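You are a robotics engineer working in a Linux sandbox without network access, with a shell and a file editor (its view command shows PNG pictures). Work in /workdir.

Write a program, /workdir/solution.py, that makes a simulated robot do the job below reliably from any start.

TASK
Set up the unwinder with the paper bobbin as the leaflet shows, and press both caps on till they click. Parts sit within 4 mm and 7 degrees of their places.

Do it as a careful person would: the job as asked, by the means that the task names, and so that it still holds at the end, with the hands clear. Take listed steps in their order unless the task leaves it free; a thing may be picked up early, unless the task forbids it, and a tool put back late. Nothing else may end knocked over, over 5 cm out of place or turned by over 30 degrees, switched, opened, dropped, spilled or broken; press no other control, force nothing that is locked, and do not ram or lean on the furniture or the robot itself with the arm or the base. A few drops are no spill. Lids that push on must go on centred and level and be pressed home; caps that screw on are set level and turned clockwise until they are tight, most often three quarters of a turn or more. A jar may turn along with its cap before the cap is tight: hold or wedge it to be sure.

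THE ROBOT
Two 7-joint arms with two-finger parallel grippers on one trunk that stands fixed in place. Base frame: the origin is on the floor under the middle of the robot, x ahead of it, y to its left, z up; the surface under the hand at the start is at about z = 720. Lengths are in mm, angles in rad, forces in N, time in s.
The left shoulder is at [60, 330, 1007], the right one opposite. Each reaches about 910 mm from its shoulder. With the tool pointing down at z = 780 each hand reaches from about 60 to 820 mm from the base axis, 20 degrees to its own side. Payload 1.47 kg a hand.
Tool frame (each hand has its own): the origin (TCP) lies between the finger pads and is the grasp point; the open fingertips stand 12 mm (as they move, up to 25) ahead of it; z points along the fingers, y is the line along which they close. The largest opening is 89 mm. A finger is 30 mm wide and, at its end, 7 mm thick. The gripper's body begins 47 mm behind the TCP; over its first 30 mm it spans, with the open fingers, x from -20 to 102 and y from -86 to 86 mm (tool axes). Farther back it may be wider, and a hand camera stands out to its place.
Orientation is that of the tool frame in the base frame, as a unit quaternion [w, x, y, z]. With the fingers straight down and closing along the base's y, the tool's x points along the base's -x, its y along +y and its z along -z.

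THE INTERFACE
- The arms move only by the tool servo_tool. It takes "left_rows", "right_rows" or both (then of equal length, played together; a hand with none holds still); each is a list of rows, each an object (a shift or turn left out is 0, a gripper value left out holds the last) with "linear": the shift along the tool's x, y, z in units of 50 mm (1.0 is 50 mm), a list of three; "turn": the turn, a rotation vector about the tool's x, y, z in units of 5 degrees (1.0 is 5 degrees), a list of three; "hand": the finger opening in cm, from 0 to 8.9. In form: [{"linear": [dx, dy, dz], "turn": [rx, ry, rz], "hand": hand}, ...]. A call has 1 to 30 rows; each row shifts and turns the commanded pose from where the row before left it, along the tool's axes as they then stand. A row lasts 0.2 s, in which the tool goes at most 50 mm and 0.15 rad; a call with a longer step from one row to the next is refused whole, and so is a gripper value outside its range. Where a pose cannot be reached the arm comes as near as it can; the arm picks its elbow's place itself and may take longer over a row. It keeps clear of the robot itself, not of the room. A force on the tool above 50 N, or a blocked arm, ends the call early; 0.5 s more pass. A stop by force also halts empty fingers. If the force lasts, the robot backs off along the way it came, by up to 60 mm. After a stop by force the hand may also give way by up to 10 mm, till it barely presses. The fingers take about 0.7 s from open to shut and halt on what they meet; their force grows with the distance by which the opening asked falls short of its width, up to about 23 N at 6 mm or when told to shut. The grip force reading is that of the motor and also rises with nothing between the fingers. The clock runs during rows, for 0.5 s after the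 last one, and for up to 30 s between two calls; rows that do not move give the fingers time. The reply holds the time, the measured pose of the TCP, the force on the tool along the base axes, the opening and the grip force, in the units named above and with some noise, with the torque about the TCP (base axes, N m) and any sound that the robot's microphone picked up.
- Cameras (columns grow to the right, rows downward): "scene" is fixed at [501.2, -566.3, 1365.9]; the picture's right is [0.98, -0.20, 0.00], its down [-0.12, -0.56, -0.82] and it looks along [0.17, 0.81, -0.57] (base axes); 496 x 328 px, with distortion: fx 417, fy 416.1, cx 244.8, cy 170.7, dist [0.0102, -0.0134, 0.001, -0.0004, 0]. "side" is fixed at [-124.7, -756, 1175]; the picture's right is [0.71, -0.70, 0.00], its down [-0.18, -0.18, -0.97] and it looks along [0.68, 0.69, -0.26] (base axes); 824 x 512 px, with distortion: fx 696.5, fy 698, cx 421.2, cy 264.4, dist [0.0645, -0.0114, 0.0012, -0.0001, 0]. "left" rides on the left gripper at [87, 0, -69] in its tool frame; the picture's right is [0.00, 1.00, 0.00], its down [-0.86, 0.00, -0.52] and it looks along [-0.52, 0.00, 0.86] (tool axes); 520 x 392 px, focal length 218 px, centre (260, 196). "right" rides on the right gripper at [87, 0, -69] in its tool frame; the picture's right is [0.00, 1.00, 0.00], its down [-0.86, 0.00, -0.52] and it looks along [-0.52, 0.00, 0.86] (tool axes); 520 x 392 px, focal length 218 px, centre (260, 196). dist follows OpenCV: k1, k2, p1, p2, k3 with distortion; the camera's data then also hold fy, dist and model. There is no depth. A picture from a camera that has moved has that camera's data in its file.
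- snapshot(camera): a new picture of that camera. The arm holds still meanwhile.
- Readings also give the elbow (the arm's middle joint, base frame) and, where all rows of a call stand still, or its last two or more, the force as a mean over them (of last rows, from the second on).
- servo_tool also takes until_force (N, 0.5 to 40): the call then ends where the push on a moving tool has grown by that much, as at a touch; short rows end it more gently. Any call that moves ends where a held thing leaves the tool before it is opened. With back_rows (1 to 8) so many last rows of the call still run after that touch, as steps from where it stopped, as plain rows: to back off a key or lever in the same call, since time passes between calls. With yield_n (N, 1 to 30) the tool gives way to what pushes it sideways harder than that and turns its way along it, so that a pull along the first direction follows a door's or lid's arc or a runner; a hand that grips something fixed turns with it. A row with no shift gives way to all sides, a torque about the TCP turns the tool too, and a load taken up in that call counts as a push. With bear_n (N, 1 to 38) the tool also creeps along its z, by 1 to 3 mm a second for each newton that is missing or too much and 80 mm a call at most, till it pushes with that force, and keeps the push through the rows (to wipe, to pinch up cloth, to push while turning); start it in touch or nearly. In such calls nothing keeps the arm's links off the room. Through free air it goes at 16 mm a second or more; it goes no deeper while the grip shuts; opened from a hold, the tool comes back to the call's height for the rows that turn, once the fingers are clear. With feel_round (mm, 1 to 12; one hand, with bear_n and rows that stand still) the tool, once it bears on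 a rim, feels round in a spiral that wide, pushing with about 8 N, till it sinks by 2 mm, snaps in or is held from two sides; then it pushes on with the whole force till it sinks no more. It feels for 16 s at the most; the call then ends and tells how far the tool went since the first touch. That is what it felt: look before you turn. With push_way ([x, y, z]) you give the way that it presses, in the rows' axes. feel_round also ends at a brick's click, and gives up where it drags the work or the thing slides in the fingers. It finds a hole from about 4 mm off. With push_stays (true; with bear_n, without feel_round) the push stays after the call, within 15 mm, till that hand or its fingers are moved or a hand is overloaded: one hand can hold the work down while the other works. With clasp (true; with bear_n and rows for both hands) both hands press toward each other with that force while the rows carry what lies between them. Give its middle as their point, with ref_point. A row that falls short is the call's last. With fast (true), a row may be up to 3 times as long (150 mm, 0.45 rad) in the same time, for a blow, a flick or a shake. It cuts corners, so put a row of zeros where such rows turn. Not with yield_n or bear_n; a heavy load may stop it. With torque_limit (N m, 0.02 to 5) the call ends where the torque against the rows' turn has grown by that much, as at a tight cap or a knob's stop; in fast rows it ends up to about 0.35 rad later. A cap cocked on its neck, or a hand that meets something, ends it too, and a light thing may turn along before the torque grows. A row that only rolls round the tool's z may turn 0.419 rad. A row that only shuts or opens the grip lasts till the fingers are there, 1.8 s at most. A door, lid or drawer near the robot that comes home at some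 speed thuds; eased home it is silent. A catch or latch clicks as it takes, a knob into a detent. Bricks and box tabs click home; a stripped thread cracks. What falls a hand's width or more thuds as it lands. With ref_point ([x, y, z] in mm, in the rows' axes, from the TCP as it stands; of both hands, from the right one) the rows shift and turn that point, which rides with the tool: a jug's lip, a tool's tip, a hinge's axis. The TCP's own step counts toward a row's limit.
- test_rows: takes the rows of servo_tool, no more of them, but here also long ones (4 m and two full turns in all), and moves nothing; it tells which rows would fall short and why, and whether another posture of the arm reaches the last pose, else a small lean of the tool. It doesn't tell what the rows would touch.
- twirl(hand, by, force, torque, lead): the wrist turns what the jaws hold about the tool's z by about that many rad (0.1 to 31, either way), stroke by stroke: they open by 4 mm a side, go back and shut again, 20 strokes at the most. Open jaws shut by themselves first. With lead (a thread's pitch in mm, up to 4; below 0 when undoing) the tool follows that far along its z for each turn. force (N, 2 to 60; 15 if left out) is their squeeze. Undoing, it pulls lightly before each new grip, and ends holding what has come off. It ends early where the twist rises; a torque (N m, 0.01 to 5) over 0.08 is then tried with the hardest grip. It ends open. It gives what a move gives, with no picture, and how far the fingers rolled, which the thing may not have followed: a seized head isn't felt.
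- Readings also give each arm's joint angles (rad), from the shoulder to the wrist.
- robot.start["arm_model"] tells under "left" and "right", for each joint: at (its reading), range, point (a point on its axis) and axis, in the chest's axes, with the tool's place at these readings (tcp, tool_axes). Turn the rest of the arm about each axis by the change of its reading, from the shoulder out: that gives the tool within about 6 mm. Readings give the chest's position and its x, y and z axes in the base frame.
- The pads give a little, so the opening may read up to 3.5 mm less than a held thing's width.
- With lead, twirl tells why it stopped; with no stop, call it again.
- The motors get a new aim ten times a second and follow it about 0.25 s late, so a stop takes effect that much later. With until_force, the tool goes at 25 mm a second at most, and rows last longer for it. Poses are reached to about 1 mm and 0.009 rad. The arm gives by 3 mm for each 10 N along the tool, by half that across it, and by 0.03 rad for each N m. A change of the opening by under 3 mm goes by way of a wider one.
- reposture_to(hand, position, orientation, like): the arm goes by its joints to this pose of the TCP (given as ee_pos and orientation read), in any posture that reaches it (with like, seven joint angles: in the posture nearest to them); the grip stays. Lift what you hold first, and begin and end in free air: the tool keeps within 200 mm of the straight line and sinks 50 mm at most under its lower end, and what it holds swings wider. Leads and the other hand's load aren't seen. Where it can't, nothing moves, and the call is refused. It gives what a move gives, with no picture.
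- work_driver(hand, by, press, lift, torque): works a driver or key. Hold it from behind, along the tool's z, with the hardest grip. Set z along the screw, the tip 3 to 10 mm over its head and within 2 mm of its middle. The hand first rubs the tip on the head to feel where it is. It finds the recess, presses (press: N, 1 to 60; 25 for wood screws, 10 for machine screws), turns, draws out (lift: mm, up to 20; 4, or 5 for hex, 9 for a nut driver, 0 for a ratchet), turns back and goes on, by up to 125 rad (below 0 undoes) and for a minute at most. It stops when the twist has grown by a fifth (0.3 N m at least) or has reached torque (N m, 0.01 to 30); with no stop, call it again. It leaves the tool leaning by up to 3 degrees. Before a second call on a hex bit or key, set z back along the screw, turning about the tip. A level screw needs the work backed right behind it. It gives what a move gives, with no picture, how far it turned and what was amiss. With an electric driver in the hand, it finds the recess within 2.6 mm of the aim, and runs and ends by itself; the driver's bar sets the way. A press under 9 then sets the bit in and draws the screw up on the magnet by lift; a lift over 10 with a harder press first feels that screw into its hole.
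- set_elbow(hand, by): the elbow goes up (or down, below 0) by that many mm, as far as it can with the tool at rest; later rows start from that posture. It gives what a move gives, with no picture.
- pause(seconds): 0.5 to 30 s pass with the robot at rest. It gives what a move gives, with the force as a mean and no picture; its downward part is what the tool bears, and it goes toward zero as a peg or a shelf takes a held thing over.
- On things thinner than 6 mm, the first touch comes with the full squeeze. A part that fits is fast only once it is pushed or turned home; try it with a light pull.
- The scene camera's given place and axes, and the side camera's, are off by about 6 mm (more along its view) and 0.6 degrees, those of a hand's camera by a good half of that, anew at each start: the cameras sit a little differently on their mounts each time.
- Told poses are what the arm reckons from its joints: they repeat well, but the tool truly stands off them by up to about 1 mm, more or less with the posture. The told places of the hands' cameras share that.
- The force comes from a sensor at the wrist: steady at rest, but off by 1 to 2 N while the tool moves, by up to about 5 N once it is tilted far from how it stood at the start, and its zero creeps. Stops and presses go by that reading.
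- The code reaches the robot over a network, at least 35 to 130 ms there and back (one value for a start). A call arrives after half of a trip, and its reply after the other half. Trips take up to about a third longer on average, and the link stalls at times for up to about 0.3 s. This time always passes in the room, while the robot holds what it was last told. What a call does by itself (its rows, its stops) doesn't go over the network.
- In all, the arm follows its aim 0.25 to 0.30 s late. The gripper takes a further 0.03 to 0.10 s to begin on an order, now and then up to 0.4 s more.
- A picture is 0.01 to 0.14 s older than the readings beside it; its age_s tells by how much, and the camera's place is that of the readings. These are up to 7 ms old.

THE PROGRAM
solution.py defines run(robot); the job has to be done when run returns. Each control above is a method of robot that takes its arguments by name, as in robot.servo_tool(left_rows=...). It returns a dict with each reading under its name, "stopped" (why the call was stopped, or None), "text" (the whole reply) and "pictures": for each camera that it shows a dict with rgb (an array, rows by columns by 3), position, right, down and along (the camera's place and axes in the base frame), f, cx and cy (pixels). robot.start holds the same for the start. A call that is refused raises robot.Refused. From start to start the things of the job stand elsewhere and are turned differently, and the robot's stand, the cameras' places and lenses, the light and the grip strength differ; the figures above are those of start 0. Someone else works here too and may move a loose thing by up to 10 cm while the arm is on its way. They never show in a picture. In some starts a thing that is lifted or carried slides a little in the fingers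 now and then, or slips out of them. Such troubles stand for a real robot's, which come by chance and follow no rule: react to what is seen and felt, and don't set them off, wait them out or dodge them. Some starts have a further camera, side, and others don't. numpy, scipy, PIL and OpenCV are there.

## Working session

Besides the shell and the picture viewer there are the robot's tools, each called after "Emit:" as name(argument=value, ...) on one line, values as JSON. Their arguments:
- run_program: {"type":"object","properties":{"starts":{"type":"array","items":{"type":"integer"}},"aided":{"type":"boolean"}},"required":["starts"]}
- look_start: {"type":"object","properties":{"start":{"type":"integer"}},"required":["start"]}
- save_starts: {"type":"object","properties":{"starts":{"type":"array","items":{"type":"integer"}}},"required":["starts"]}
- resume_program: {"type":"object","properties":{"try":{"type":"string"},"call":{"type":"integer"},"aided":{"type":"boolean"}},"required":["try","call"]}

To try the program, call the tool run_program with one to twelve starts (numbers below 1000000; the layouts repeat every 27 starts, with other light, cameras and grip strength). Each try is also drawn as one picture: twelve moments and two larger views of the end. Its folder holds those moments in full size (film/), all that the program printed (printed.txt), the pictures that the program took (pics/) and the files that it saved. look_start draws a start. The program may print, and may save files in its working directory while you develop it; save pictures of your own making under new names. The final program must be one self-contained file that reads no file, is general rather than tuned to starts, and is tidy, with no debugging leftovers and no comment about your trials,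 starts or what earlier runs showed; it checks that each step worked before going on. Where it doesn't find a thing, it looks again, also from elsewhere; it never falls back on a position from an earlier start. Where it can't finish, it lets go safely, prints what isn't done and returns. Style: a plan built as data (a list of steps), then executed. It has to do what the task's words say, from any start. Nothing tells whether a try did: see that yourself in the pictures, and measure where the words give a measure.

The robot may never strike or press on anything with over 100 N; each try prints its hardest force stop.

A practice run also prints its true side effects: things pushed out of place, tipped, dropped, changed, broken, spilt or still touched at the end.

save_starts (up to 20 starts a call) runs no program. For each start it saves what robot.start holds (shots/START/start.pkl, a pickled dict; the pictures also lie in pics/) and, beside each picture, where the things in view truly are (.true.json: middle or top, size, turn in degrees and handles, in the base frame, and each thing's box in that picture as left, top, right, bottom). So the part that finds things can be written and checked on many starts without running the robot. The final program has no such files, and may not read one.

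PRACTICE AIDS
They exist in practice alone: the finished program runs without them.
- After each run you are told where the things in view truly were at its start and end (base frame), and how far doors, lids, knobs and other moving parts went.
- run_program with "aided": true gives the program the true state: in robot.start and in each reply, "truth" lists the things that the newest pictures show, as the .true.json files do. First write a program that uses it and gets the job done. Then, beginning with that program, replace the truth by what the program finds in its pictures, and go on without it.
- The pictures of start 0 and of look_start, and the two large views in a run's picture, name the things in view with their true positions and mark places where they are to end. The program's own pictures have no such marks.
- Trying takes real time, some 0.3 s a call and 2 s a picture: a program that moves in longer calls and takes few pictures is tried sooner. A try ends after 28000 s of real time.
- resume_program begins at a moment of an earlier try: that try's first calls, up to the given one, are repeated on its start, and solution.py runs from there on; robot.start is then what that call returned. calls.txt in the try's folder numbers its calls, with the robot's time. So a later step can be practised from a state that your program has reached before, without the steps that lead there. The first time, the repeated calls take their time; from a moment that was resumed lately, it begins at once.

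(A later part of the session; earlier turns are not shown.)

```bash
cd /workdir; python3 -c "
import json,glob,pickle
for s in range(40):
    d=pickle.load(open(f'shots/{s}/start.pkl','rb'))
    th={}
    for f in glob.glob(f'shots/{s}/pics/*.true.json'):
        for t in json.load(open(f))['things']:
            if 'size' not in t: print(s,t); continue
            th[(t['name'],tuple(t['centre']))]=t
    L={}
    for k in sorted(th):
        t=th[k]; L.setdefault(t['name'],[]).append((t['centre'][:2],t['yaw']))
    print(s,[round(x) for x in d['left_ee_pos']],[round(x) for x in d['right_ee_pos']],len(d['pictures']), 'bob',L.get('paper bobbin'),'disc',L.get('brake disc'),[ (k,L[k]) for k in L if k not in ('paper bobbin','brake disc','axle cap','pin cap','side flange','guide roller','wooden hub','bobbin cradle','flange rack')])
"
python3 -c "
from PIL import Image
W=Image.new('RGB',(520*3,392*3))
for i,s in enumerate([1,3,4,5,8,9,12,15,20]):
    W.paste(Image.open(f'shots/{s}/pics/000_right.png'),(i%3*520,i//3*392))
W.save('m1.png')
"
```

```text
0 [419, 367, 1051] [528, -26, 1031] 4 bob [([712.0, 15.0], -107.0)] disc [([686.0, 424.0], 151.0)] []
1 [415, 204, 1087] [493, -84, 1055] 4 bob [([767.0, -128.0], -111.0)] disc [([709.0, 361.0], -172.0)] []
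2 [368, 281, 1100] [377, -108, 1102] 4 bob [([791.0, -57.0], -113.0)] disc [([693.0, 383.0], 152.0)] []
3 [429, 173, 1067] [358, -159, 1100] 4 bob [([816.0, -219.0], -112.0)] disc [([665.0, 323.0], 173.0)] []
4 [374, 274, 1097] [463, -14, 1118] 4 bob [([813.0, 60.0], -107.0)] disc [([632.0, 397.0], -180.0)] []
5 [433, 164, 1038] [432, -166, 1065] 4 bob [([810.0, -197.0], -131.0)] disc [([655.0, 281.0], 168.0)] []
6 [351, 174, 1114] [416, -204, 1031] 4 bob [([754.0, -211.0], -119.0)] disc [([661.0, 222.0], -170.0)] []
7 [396, 239, 1071] [448, -115, 1031] 4 bob [([756.0, -115.0], -131.0)] disc [([654.0, 305.0], -176.0)] []
8 [395, 241, 1076] [367, -135, 1106] 4 bob [([792.0, -179.0], -153.0)] disc [([645.0, 271.0], -174.0)] []
9 {'name': 'brown mailer left front ear', 'centre': [566.0, -747.0, 721.0], 'handles': [[570.0, -730.0, 721.0]], 'moves': 'turns', 'axis': [1.0, 0.0, 0.0], 'pivot': [564.0, -770.0, 721.0], 'now': -0.0, 'shut_open': [90.0, 0.0]}
9 {'name': 'brown mailer left front ear', 'centre': [566.0, -747.0, 721.0], 'handles': [[570.0, -730.0, 721.0]], 'moves': 'turns', 'axis': [1.0, 0.0, 0.0], 'pivot': [564.0, -770.0, 721.0], 'now': -0.0, 'shut_open': [90.0, 0.0]}
9 {'name': 'brown mailer left front ear', 'centre': [566.0, -747.0, 721.0], 'handles': [[570.0, -730.0, 721.0]], 'moves': 'turns', 'axis': [1.0, 0.0, 0.0], 'pivot': [564.0, -770.0, 721.0], 'now': -0.0, 'shut_open': [90.0, 0.0], 'box': [187, 198, 210, 216]}
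9 {'name': 'brown mailer left front ear', 'centre': [566.0, -747.0, 721.0], 'handles': [[570.0, -730.0, 721.0]], 'moves': 'turns', 'axis': [1.0, 0.0, 0.0], 'pivot': [564.0, -770.0, 721.0], 'now': -0.0, 'shut_open': [90.0, 0.0]}
9 [417, 201, 1027] [354, -602, 1089] 4 bob [([740.0, -235.0], -120.0)] disc [([659.0, 229.0], -156.0)] []
10 [414, 207, 1058] [436, -157, 1043] 4 bob [([730.0, -132.0], -140.0)] disc [([635.0, 272.0], 165.0)] []
11 [361, 290, 1097] [461, -44, 1113] 4 bob [([747.0, -53.0], -111.0)] disc [([684.0, 478.0], 160.0)] []
12 [359, 155, 1114] [428, -177, 1045] 4 bob [([747.0, -199.0], -126.0)] disc [([693.0, 317.0], 146.0)] []
13 [258, 547, 1102] [451, -103, 1016] 4 bob [([772.0, -176.0], -131.0)] disc [([657.0, 276.0], -175.0)] []
14 {'name': 'brown mailer left front ear', 'centre': [566.0, -547.0, 721.0], 'handles': [[570.0, -530.0, 721.0]], 'moves': 'turns', 'axis': [1.0, 0.0, 0.0], 'pivot': [564.0, -570.0, 721.0], 'now': -0.0, 'shut_open': [90.0, 0.0]}
14 {'name': 'brown mailer front wall', 'centre': [565.0, -650.0, 721.0], 'moves': 'turns', 'axis': [0.0, 1.0, 0.0], 'pivot': [592.0, -650.0, 721.0], 'now': 0.0, 'shut_open': [90.0, 0.0]}
14 {'name': 'brown mailer left wall top', 'centre': [645.0, -508.0, 721.0], 'moves': 'turns', 'axis': [1.0, 0.0, 0.0], 'pivot': [645.0, -512.0, 721.0], 'now': 0.0, 'shut_open': [90.0, 0.0]}
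14 {'name': 'brown mailer left inner wall', 'centre': [645.0, -478.0, 721.0], 'handles': [[645.0, -459.0, 721.0]], 'moves': 'turns', 'axis': [1.0, 0.0, 0.0], 'pivot': [645.0, -505.0, 721.0], 'now': 0.0, 'shut_open': [90.0, 0.0], 'box': [664, 274, 697, 290]}
14 {'name': 'brown mailer left outer wall', 'centre': [645.0, -539.0, 721.0], 'moves': 'turns', 'axis': [1.0, 0.0, 0.0], 'pivot': [645.0, -567.0, 721.0], 'now': -0.0, 'shut_open': [90.0, 0.0], 'box': [679, 269, 701, 278]}
14 {'name': 'brown mailer left front ear', 'centre': [566.0, -547.0, 721.0], 'handles': [[570.0, -530.0, 721.0]], 'moves': 'turns', 'axis': [1.0, 0.0, 0.0], 'pivot': [564.0, -570.0, 721.0], 'now': -0.0, 'shut_open': [90.0, 0.0]}
14 {'name': 'brown mailer front wall', 'centre': [565.0, -650.0, 721.0], 'moves': 'turns', 'axis': [0.0, 1.0, 0.0], 'pivot': [592.0, -650.0, 721.0], 'now': 0.0, 'shut_open': [90.0, 0.0]}
14 {'name': 'brown mailer left wall top', 'centre': [645.0, -508.0, 721.0], 'moves': 'turns', 'axis': [1.0, 0.0, 0.0], 'pivot': [645.0, -512.0, 721.0], 'now': 0.0, 'shut_open': [90.0, 0.0]}
14 {'name': 'brown mailer left inner wall', 'centre': [645.0, -478.0, 721.0], 'handles': [[645.0, -459.0, 721.0]], 'moves': 'turns', 'axis': [1.0, 0.0, 0.0], 'pivot': [645.0, -505.0, 721.0], 'now': 0.0, 'shut_open': [90.0, 0.0]}
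14 {'name': 'brown mailer left outer wall', 'centre': [645.0, -539.0, 721.0], 'moves': 'turns', 'axis': [1.0, 0.0, 0.0], 'pivot': [645.0, -567.0, 721.0], 'now': -0.0, 'shut_open': [90.0, 0.0]}
14 {'name': 'brown mailer left front ear', 'centre': [566.0, -547.0, 721.0], 'handles': [[570.0, -530.0, 721.0]], 'moves': 'turns', 'axis': [1.0, 0.0, 0.0], 'pivot': [564.0, -570.0, 721.0], 'now': -0.0, 'shut_open': [90.0, 0.0], 'box': [230, 181, 253, 201]}
14 {'name': 'brown mailer front wall', 'centre': [565.0, -650.0, 721.0], 'moves': 'turns', 'axis': [0.0, 1.0, 0.0], 'pivot': [592.0, -650.0, 721.0], 'now': 0.0, 'shut_open': [90.0, 0.0], 'box': [153, 180, 232, 203]}
14 {'name': 'brown mailer left wall top', 'centre': [645.0, -508.0, 721.0], 'moves': 'turns', 'axis': [1.0, 0.0, 0.0], 'pivot': [645.0, -512.0, 721.0], 'now': 0.0, 'shut_open': [90.0, 0.0], 'box': [258, 203, 261, 238]}
14 {'name': 'brown mailer left inner wall', 'centre': [645.0, -478.0, 721.0], 'handles': [[645.0, -459.0, 721.0]], 'moves': 'turns', 'axis': [1.0, 0.0, 0.0], 'pivot': [645.0, -505.0, 721.0], 'now': 0.0, 'shut_open': [90.0, 0.0], 'box': [261, 203, 286, 238]}
14 {'name': 'brown mailer left outer wall', 'centre': [645.0, -539.0, 721.0], 'moves': 'turns', 'axis': [1.0, 0.0, 0.0], 'pivot': [645.0, -567.0, 721.0], 'now': -0.0, 'shut_open': [90.0, 0.0], 'box': [233, 201, 259, 239]}
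14 {'name': 'brown mailer left front ear', 'centre': [566.0, -547.0, 721.0], 'handles': [[570.0, -530.0, 721.0]], 'moves': 'turns', 'axis': [1.0, 0.0, 0.0], 'pivot': [564.0, -570.0, 721.0], 'now': -0.0, 'shut_open': [90.0, 0.0]}
14 {'name': 'brown mailer front wall', 'centre': [565.0, -650.0, 721.0], 'moves': 'turns', 'axis': [0.0, 1.0, 0.0], 'pivot': [592.0, -650.0, 721.0], 'now': 0.0, 'shut_open': [90.0, 0.0]}
14 {'name': 'brown mailer left wall top', 'centre': [645.0, -508.0, 721.0], 'moves': 'turns', 'axis': [1.0, 0.0, 0.0], 'pivot': [645.0, -512.0, 721.0], 'now': 0.0, 'shut_open': [90.0, 0.0]}
14 {'name': 'brown mailer left inner wall', 'centre': [645.0, -478.0, 721.0], 'handles': [[645.0, -459.0, 721.0]], 'moves': 'turns', 'axis': [1.0, 0.0, 0.0], 'pivot': [645.0, -505.0, 721.0], 'now': 0.0, 'shut_open': [90.0, 0.0]}
14 {'name': 'brown mailer left outer wall', 'centre': [645.0, -539.0, 721.0], 'moves': 'turns', 'axis': [1.0, 0.0, 0.0], 'pivot': [645.0, -567.0, 721.0], 'now': -0.0, 'shut_open': [90.0, 0.0]}
14 [431, 352, 1027] [421, -503, 1050] 4 bob [([721.0, -29.0], -116.0)] disc [([661.0, 474.0], 180.0)] [('brown mailer', [([645.0, -650.0], -90.0)]), ('orange packet', [([655.0, -350.0], -6.0)])]
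15 {'name': 'brown mailer left front ear', 'centre': [566.0, -697.0, 721.0], 'handles': [[570.0, -680.0, 721.0]], 'moves': 'turns', 'axis': [1.0, 0.0, 0.0], 'pivot': [564.0, -720.0, 721.0], 'now': -0.0, 'shut_open': [90.0, 0.0], 'box': [682, 520, 722, 534]}
15 {'name': 'brown mailer left front ear', 'centre': [566.0, -697.0, 721.0], 'handles': [[570.0, -680.0, 721.0]], 'moves': 'turns', 'axis': [1.0, 0.0, 0.0], 'pivot': [564.0, -720.0, 721.0], 'now': -0.0, 'shut_open': [90.0, 0.0]}
15 {'name': 'brown mailer left front ear', 'centre': [566.0, -697.0, 721.0], 'handles': [[570.0, -680.0, 721.0]], 'moves': 'turns', 'axis': [1.0, 0.0, 0.0], 'pivot': [564.0, -720.0, 721.0], 'now': -0.0, 'shut_open': [90.0, 0.0], 'box': [197, 188, 219, 206]}
15 {'name': 'brown mailer left front ear', 'centre': [566.0, -697.0, 721.0], 'handles': [[570.0, -680.0, 721.0]], 'moves': 'turns', 'axis': [1.0, 0.0, 0.0], 'pivot': [564.0, -720.0, 721.0], 'now': -0.0, 'shut_open': [90.0, 0.0]}
15 [416, 204, 1083] [381, -570, 1096] 4 bob [([713.0, -170.0], -97.0)] disc [([622.0, 373.0], 180.0)] []
16 [348, 180, 1117] [450, -111, 1020] 4 bob [([771.0, -130.0], -138.0)] disc [([679.0, 304.0], 156.0)] []
17 [412, 299, 1122] [448, -116, 1020] 4 bob [([709.0, -56.0], -88.0)] disc [([715.0, 367.0], 156.0)] []
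18 [430, 172, 1067] [426, -180, 1019] 4 bob [([741.0, -183.0], -113.0)] disc [([627.0, 246.0], -175.0)] []
19 [410, 360, 1052] [456, -78, 1037] 4 bob [([730.0, -5.0], -143.0)] disc [([697.0, 461.0], -179.0)] []
20 [383, 372, 1093] [388, -54, 1074] 4 bob [([735.0, -14.0], -140.0)] disc [([615.0, 432.0], -178.0)] []
21 {'name': 'brown mailer left front ear', 'centre': [566.0, -747.0, 721.0], 'handles': [[570.0, -730.0, 721.0]], 'moves': 'turns', 'axis': [1.0, 0.0, 0.0], 'pivot': [564.0, -770.0, 721.0], 'now': -0.0, 'shut_open': [90.0, 0.0]}
21 {'name': 'brown mailer left front ear', 'centre': [566.0, -747.0, 721.0], 'handles': [[570.0, -730.0, 721.0]], 'moves': 'turns', 'axis': [1.0, 0.0, 0.0], 'pivot': [564.0, -770.0, 721.0], 'now': -0.0, 'shut_open': [90.0, 0.0]}
21 {'name': 'brown mailer left front ear', 'centre': [566.0, -747.0, 721.0], 'handles': [[570.0, -730.0, 721.0]], 'moves': 'turns', 'axis': [1.0, 0.0, 0.0], 'pivot': [564.0, -770.0, 721.0], 'now': -0.0, 'shut_open': [90.0, 0.0], 'box': [170, 191, 195, 210]}
21 {'name': 'brown mailer left front ear', 'centre': [566.0, -747.0, 721.0], 'handles': [[570.0, -730.0, 721.0]], 'moves': 'turns', 'axis': [1.0, 0.0, 0.0], 'pivot': [564.0, -770.0, 721.0], 'now': -0.0, 'shut_open': [90.0, 0.0]}
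21 [388, 252, 1093] [381, -569, 1080] 4 bob [([805.0, -167.0], -141.0)] disc [([609.0, 328.0], 178.0)] [('orange packet', [([655.0, -550.0], -6.0)])]
22 [453, 284, 1033] [383, -79, 1060] 4 bob [([794.0, 6.0], -116.0)] disc [([650.0, 365.0], 177.0)] []
23 [439, 304, 1038] [558, -32, 1019] 4 bob [([711.0, -83.0], -132.0)] disc [([661.0, 404.0], -154.0)] []
24 [363, 147, 1080] [436, -155, 1061] 4 bob [([727.0, -100.0], -100.0)] disc [([628.0, 253.0], -167.0)] []
25 [328, 327, 1125] [511, -32, 1052] 4 bob [([817.0, 3.0], -137.0)] disc [([694.0, 485.0], 149.0)] []
26 [338, 197, 1124] [385, -75, 1093] 4 bob [([688.0, -76.0], -117.0)] disc [([708.0, 318.0], -176.0)] []
27 [426, 324, 1016] [461, -34, 1015] 4 bob [([712.0, 15.0], -107.0)] disc [([686.0, 424.0], 151.0)] []
28 {'name': 'brown mailer left front ear', 'centre': [566.0, -647.0, 721.0], 'handles': [[570.0, -630.0, 721.0]], 'moves': 'turns', 'axis': [1.0, 0.0, 0.0], 'pivot': [564.0, -670.0, 721.0], 'now': -0.0, 'shut_open': [90.0, 0.0], 'box': [514, 414, 541, 427]}
28 {'name': 'brown mailer front wall', 'centre': [565.0, -750.0, 721.0], 'moves': 'turns', 'axis': [0.0, 1.0, 0.0], 'pivot': [592.0, -750.0, 721.0], 'now': 0.0, 'shut_open': [90.0, 0.0], 'box': [519, 422, 594, 465]}
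28 {'name': 'brown mailer left wall top', 'centre': [645.0, -608.0, 721.0], 'moves': 'turns', 'axis': [1.0, 0.0, 0.0], 'pivot': [645.0, -612.0, 721.0], 'now': 0.0, 'shut_open': [90.0, 0.0], 'box': [526, 402, 568, 411]}
28 {'name': 'brown mailer left outer wall', 'centre': [645.0, -639.0, 721.0], 'moves': 'turns', 'axis': [1.0, 0.0, 0.0], 'pivot': [645.0, -667.0, 721.0], 'now': -0.0, 'shut_open': [90.0, 0.0], 'box': [526, 403, 586, 422]}
28 {'name': 'brown mailer left inner wall', 'centre': [645.0, -578.0, 721.0], 'handles': [[645.0, -559.0, 721.0]], 'moves': 'turns', 'axis': [1.0, 0.0, 0.0], 'pivot': [645.0, -605.0, 721.0], 'now': 0.0, 'shut_open': [90.0, 0.0], 'box': [514, 393, 567, 411]}
28 {'name': 'brown mailer left back ear', 'centre': [723.0, -648.0, 721.0], 'handles': [[719.0, -630.0, 721.0]], 'moves': 'turns', 'axis': [1.0, 0.0, 0.0], 'pivot': [725.0, -670.0, 721.0], 'now': 0.0, 'shut_open': [90.0, 0.0], 'box': [575, 402, 607, 413]}
28 {'name': 'brown mailer left front ear', 'centre': [566.0, -647.0, 721.0], 'handles': [[570.0, -630.0, 721.0]], 'moves': 'turns', 'axis': [1.0, 0.0, 0.0], 'pivot': [564.0, -670.0, 721.0], 'now': -0.0, 'shut_open': [90.0, 0.0]}
28 {'name': 'brown mailer front wall', 'centre': [565.0, -750.0, 721.0], 'moves': 'turns', 'axis': [0.0, 1.0, 0.0], 'pivot': [592.0, -750.0, 721.0], 'now': 0.0, 'shut_open': [90.0, 0.0]}
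28 {'name': 'brown mailer left wall top', 'centre': [645.0, -608.0, 721.0], 'moves': 'turns', 'axis': [1.0, 0.0, 0.0], 'pivot': [645.0, -612.0, 721.0], 'now': 0.0, 'shut_open': [90.0, 0.0]}
28 {'name': 'brown mailer left outer wall', 'centre': [645.0, -639.0, 721.0], 'moves': 'turns', 'axis': [1.0, 0.0, 0.0], 'pivot': [645.0, -667.0, 721.0], 'now': -0.0, 'shut_open': [90.0, 0.0]}
28 {'name': 'brown mailer left inner wall', 'centre': [645.0, -578.0, 721.0], 'handles': [[645.0, -559.0, 721.0]], 'moves': 'turns', 'axis': [1.0, 0.0, 0.0], 'pivot': [645.0, -605.0, 721.0], 'now': 0.0, 'shut_open': [90.0, 0.0]}
28 {'name': 'brown mailer left back ear', 'centre': [723.0, -648.0, 721.0], 'handles': [[719.0, -630.0, 721.0]], 'moves': 'turns', 'axis': [1.0, 0.0, 0.0], 'pivot': [725.0, -670.0, 721.0], 'now': 0.0, 'shut_open': [90.0, 0.0]}
28 {'name': 'brown mailer left front ear', 'centre': [566.0, -647.0, 721.0], 'handles': [[570.0, -630.0, 721.0]], 'moves': 'turns', 'axis': [1.0, 0.0, 0.0], 'pivot': [564.0, -670.0, 721.0], 'now': -0.0, 'shut_open': [90.0, 0.0], 'box': [234, 155, 261, 180]}
28 {'name': 'brown mailer front wall', 'centre': [565.0, -750.0, 721.0], 'moves': 'turns', 'axis': [0.0, 1.0, 0.0], 'pivot': [592.0, -750.0, 721.0], 'now': 0.0, 'shut_open': [90.0, 0.0], 'box': [145, 154, 236, 182]}
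28 {'name': 'brown mailer left wall top', 'centre': [645.0, -608.0, 721.0], 'moves': 'turns', 'axis': [1.0, 0.0, 0.0], 'pivot': [645.0, -612.0, 721.0], 'now': 0.0, 'shut_open': [90.0, 0.0], 'box': [265, 182, 269, 223]}
28 {'name': 'brown mailer left outer wall', 'centre': [645.0, -639.0, 721.0], 'moves': 'turns', 'axis': [1.0, 0.0, 0.0], 'pivot': [645.0, -667.0, 721.0], 'now': -0.0, 'shut_open': [90.0, 0.0], 'box': [237, 180, 266, 225]}
28 {'name': 'brown mailer left inner wall', 'centre': [645.0, -578.0, 721.0], 'handles': [[645.0, -559.0, 721.0]], 'moves': 'turns', 'axis': [1.0, 0.0, 0.0], 'pivot': [645.0, -605.0, 721.0], 'now': 0.0, 'shut_open': [90.0, 0.0], 'box': [268, 182, 297, 223]}
28 {'name': 'brown mailer left back ear', 'centre': [723.0, -648.0, 721.0], 'handles': [[719.0, -630.0, 721.0]], 'moves': 'turns', 'axis': [1.0, 0.0, 0.0], 'pivot': [725.0, -670.0, 721.0], 'now': 0.0, 'shut_open': [90.0, 0.0], 'box': [238, 225, 261, 242]}
28 {'name': 'brown mailer left front ear', 'centre': [566.0, -647.0, 721.0], 'handles': [[570.0, -630.0, 721.0]], 'moves': 'turns', 'axis': [1.0, 0.0, 0.0], 'pivot': [564.0, -670.0, 721.0], 'now': -0.0, 'shut_open': [90.0, 0.0]}
28 {'name': 'brown mailer front wall', 'centre': [565.0, -750.0, 721.0], 'moves': 'turns', 'axis': [0.0, 1.0, 0.0], 'pivot': [592.0, -750.0, 721.0], 'now': 0.0, 'shut_open': [90.0, 0.0]}
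28 {'name': 'brown mailer left wall top', 'centre': [645.0, -608.0, 721.0], 'moves': 'turns', 'axis': [1.0, 0.0, 0.0], 'pivot': [645.0, -612.0, 721.0], 'now': 0.0, 'shut_open': [90.0, 0.0]}
28 {'name': 'brown mailer left outer wall', 'centre': [645.0, -639.0, 721.0], 'moves': 'turns', 'axis': [1.0, 0.0, 0.0], 'pivot': [645.0, -667.0, 721.0], 'now': -0.0, 'shut_open': [90.0, 0.0]}
28 {'name': 'brown mailer left inner wall', 'centre': [645.0, -578.0, 721.0], 'handles': [[645.0, -559.0, 721.0]], 'moves': 'turns', 'axis': [1.0, 0.0, 0.0], 'pivot': [645.0, -605.0, 721.0], 'now': 0.0, 'shut_open': [90.0, 0.0]}
28 {'name': 'brown mailer left back ear', 'centre': [723.0, -648.0, 721.0], 'handles': [[719.0, -630.0, 721.0]], 'moves': 'turns', 'axis': [1.0, 0.0, 0.0], 'pivot': [725.0, -670.0, 721.0], 'now': 0.0, 'shut_open': [90.0, 0.0]}
28 [243, 559, 1122] [485, -623, 1023] 4 bob [([767.0, -128.0], -111.0)] disc [([709.0, 361.0], -172.0)] [('brown mailer', [([645.0, -750.0], -90.0)]), ('orange packet', [([655.0, -450.0], -6.0)])]
29 [424, 267, 1031] [374, -118, 1114] 4 bob [([791.0, -57.0], -113.0)] disc [([693.0, 383.0], 152.0)] []
30 [350, 176, 1106] [428, -174, 1078] 4 bob [([816.0, -219.0], -112.0)] disc [([665.0, 323.0], 173.0)] []
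31 [385, 257, 1078] [463, -15, 1020] 4 bob [([813.0, 60.0], -107.0)] disc [([632.0, 397.0], -180.0)] []
32 [409, 217, 1082] [373, -120, 1117] 4 bob [([810.0, -197.0], -131.0)] disc [([655.0, 281.0], 168.0)] []
33 [439, 145, 1032] [372, -122, 1125] 4 bob [([754.0, -211.0], -119.0)] disc [([661.0, 223.0], -170.0)] []
34 [390, 249, 1076] [449, -111, 1035] 4 bob [([756.0, -115.0], -131.0)] disc [([654.0, 305.0], -176.0)] []
35 [414, 209, 1019] [451, -102, 1036] 4 bob [([792.0, -179.0], -153.0)] disc [([645.0, 271.0], -174.0)] []
36 [364, 144, 1091] [441, -142, 1047] 4 bob [([740.0, -235.0], -120.0)] disc [([659.0, 229.0], -156.0)] []
37 [422, 193, 1052] [432, -164, 1070] 4 bob [([730.0, -132.0], -140.0)] disc [([635.0, 272.0], 165.0)] []
38 [467, 380, 1023] [462, -34, 1114] 4 bob [([747.0, -53.0], -111.0)] disc [([684.0, 478.0], 160.0)] []
39 [448, 261, 1026] [361, -153, 1104] 4 bob [([747.0, -199.0], -126.0)] disc [([692.0, 317.0], 146.0)] []
```

View /workdir/m1.png

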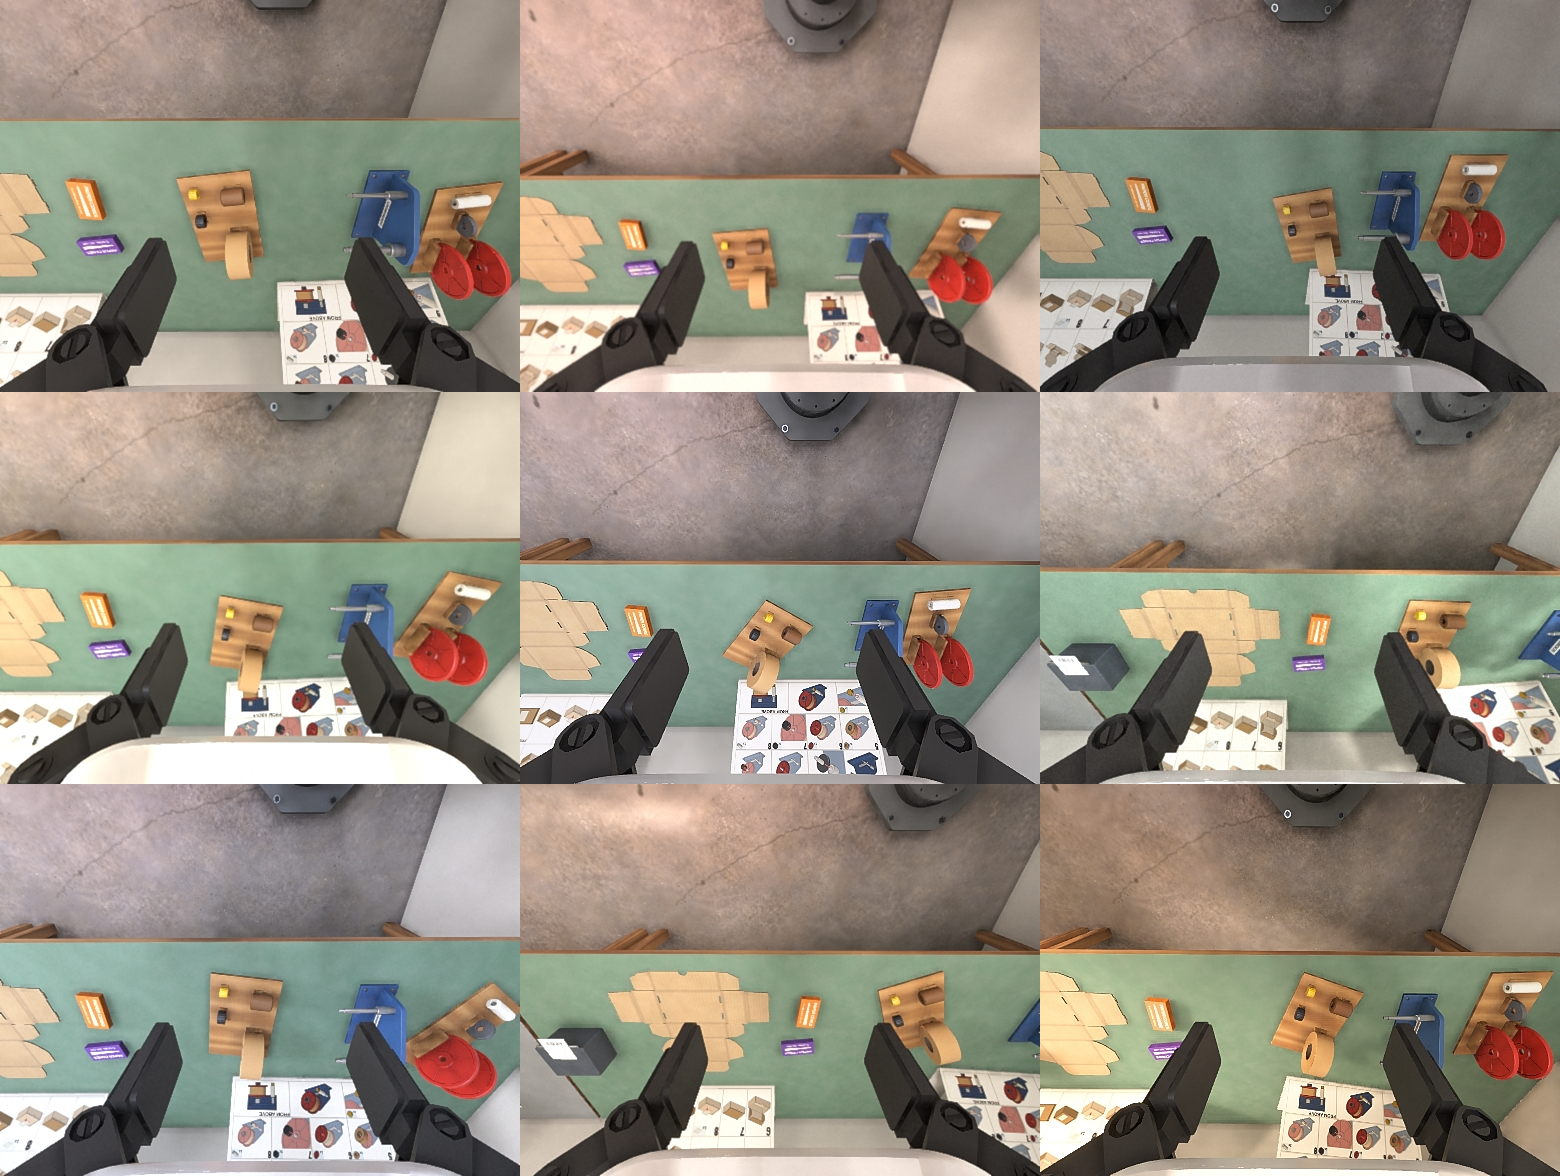

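```bash
cd /workdir; python3 -c "
from PIL import Image
W=Image.new('RGB',(1648,1536))
for i,s in enumerate([1,3,4,5,8,9]):
    W.paste(Image.open(f'shots/{s}/pics/000_side.png'),(i%2*824,i//2*512))
W.save('m1.png')
im=Image.open('shots/0/pics/000_side.png').crop((240,160,660,420)).resize((1680,1040),Image.LANCZOS).save('m2.png')
"
```

```text
(no output)
```

View /workdir/m1.png

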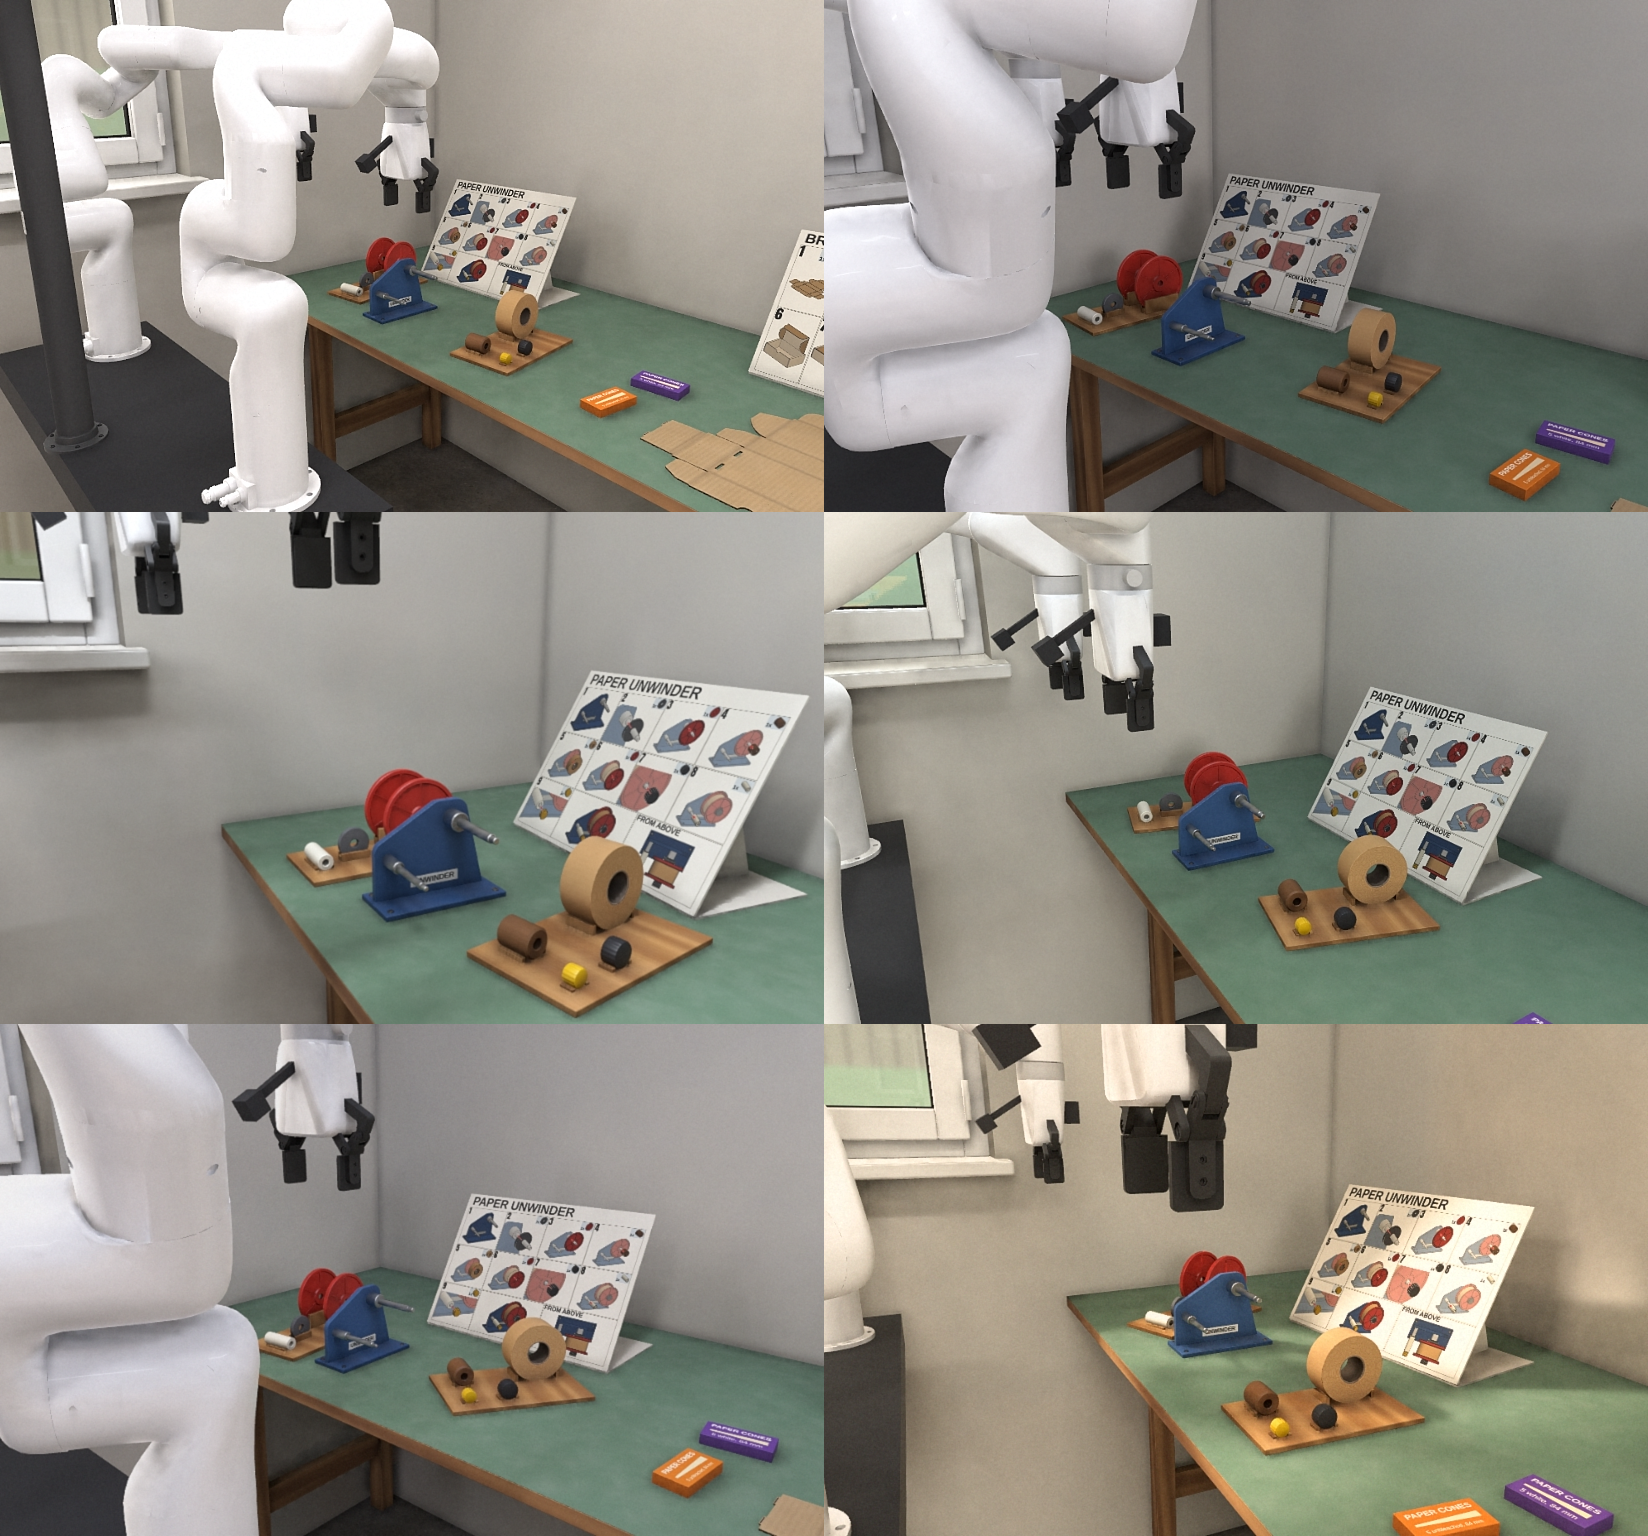

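View /workdir/m2.png

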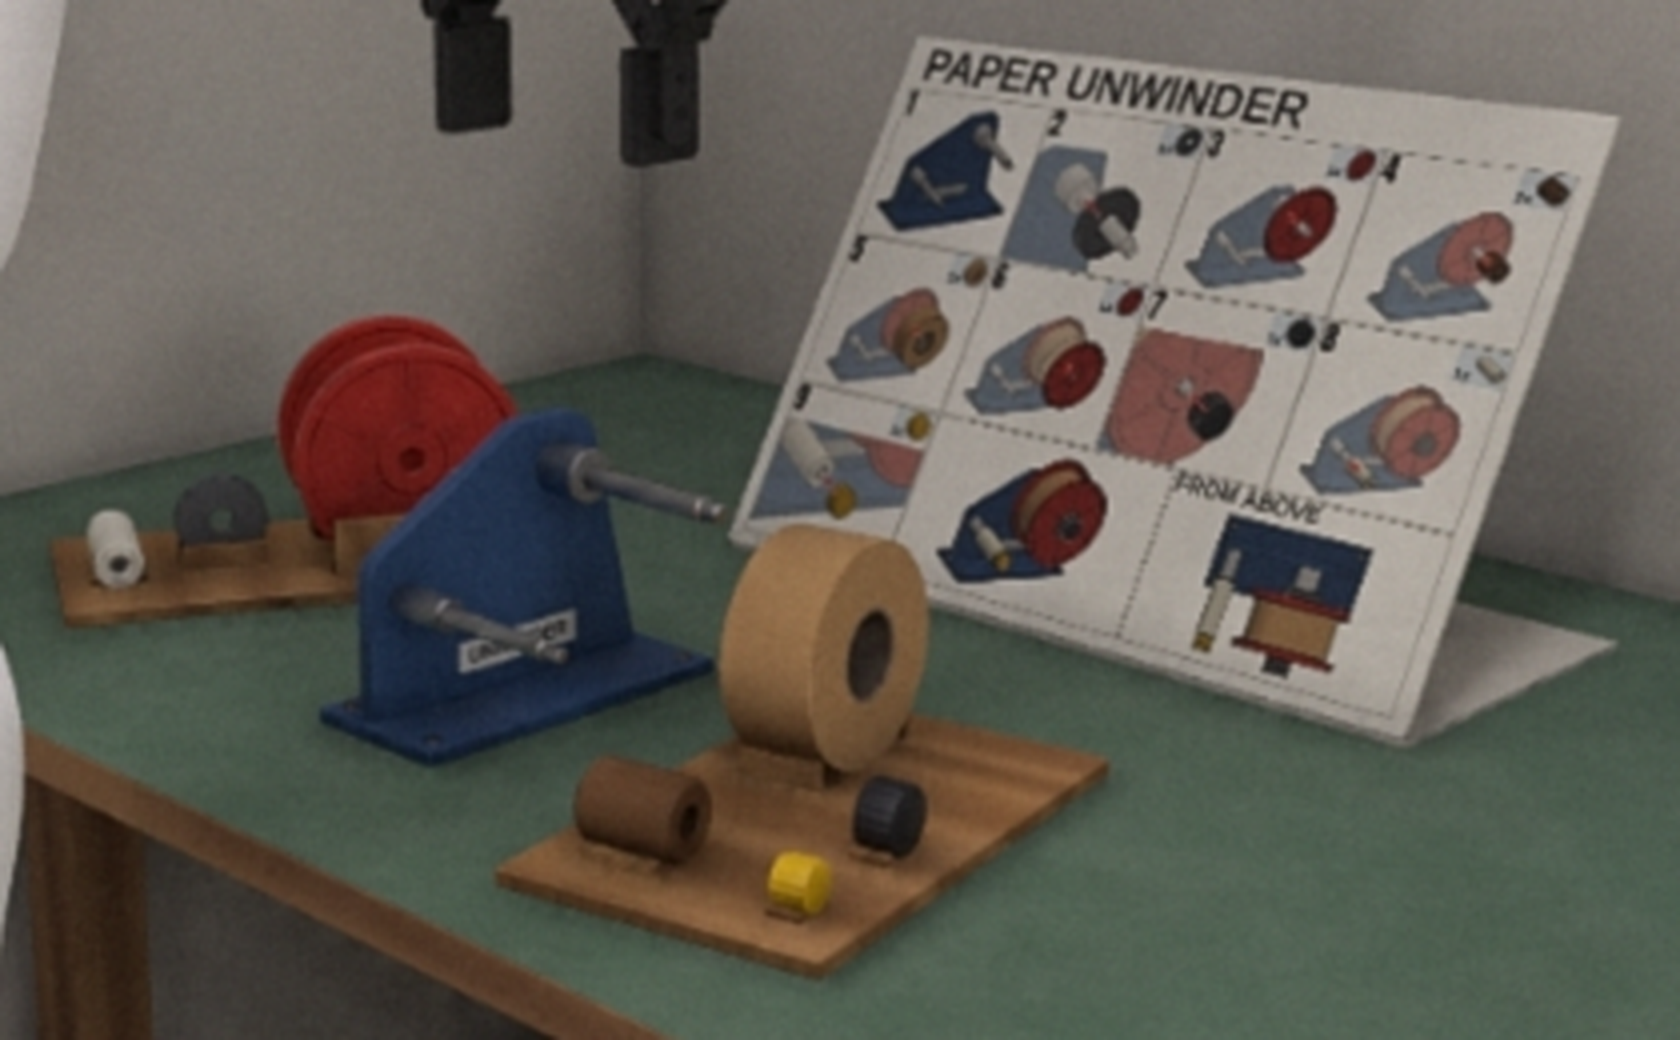

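Emit:
look_start(start=4)

```text
time_s: 0.0
left_ee_pos: [373.5, 274.1, 1096.8]
left_orientation: [0.001, -0.001, 1.0, 0.001]
left_ft_force: [0.0, 0.0, 0.0]
left_torque: [0.0, 0.0, 0.0]
left_gripper_width: 88.8
left_grasp_force: 0.0
left_joint angles: [1.257, -0.787, -0.675, 2.133, -0.464, 1.663, -2.445]
left_elbow: [35.9, 509.9, 1243.1]
right_ee_pos: [463.0, -13.5, 1118.5]
right_orientation: [0.0, 0.001, 1.0, 0.001]
right_ft_force: [0.0, 0.0, 0.0]
right_torque: [0.0, 0.0, 0.0]
right_gripper_width: 88.8
right_grasp_force: 0.0
right_joint angles: [0.442, 0.145, 0.251, 1.435, -0.035, 1.564, -2.449]
right_elbow: [137.9, -279.0, 1289.8]
chest position: [0.0, -0.0, 1007.0]
chest axes: [[1.0, 0.0, 0.0], [0.0, 1.0, 0.0], [0.0, 0.0, 1.0]]
pictures: runs/003_start4/pics/000_scene.png, runs/003_start4/pics/000_right.png, runs/003_start4/pics/000_left.png, runs/003_start4/pics/000_side.png
```

View /workdir/runs/003_start4/pics/000_side.png

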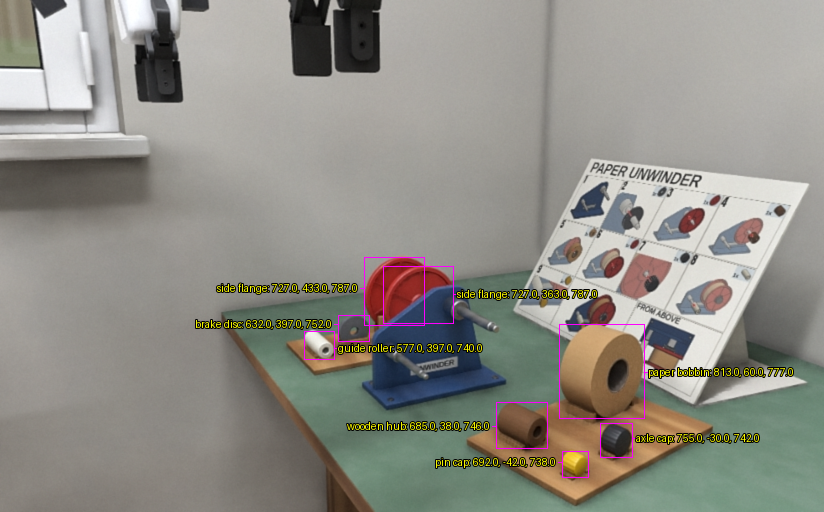

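```bash
cd /workdir; python3 -c "
from PIL import Image
W=Image.new('RGB',(496*4,328*4))
for i,s in enumerate(range(1,17)):
    W.paste(Image.open(f'shots/{s}/pics/000_scene.png'),(i%4*496,i//4*328))
W.save('m1.png')
"; ls runs runs/*
```

```text
runs:
003_start4

runs/003_start4:
pics
```

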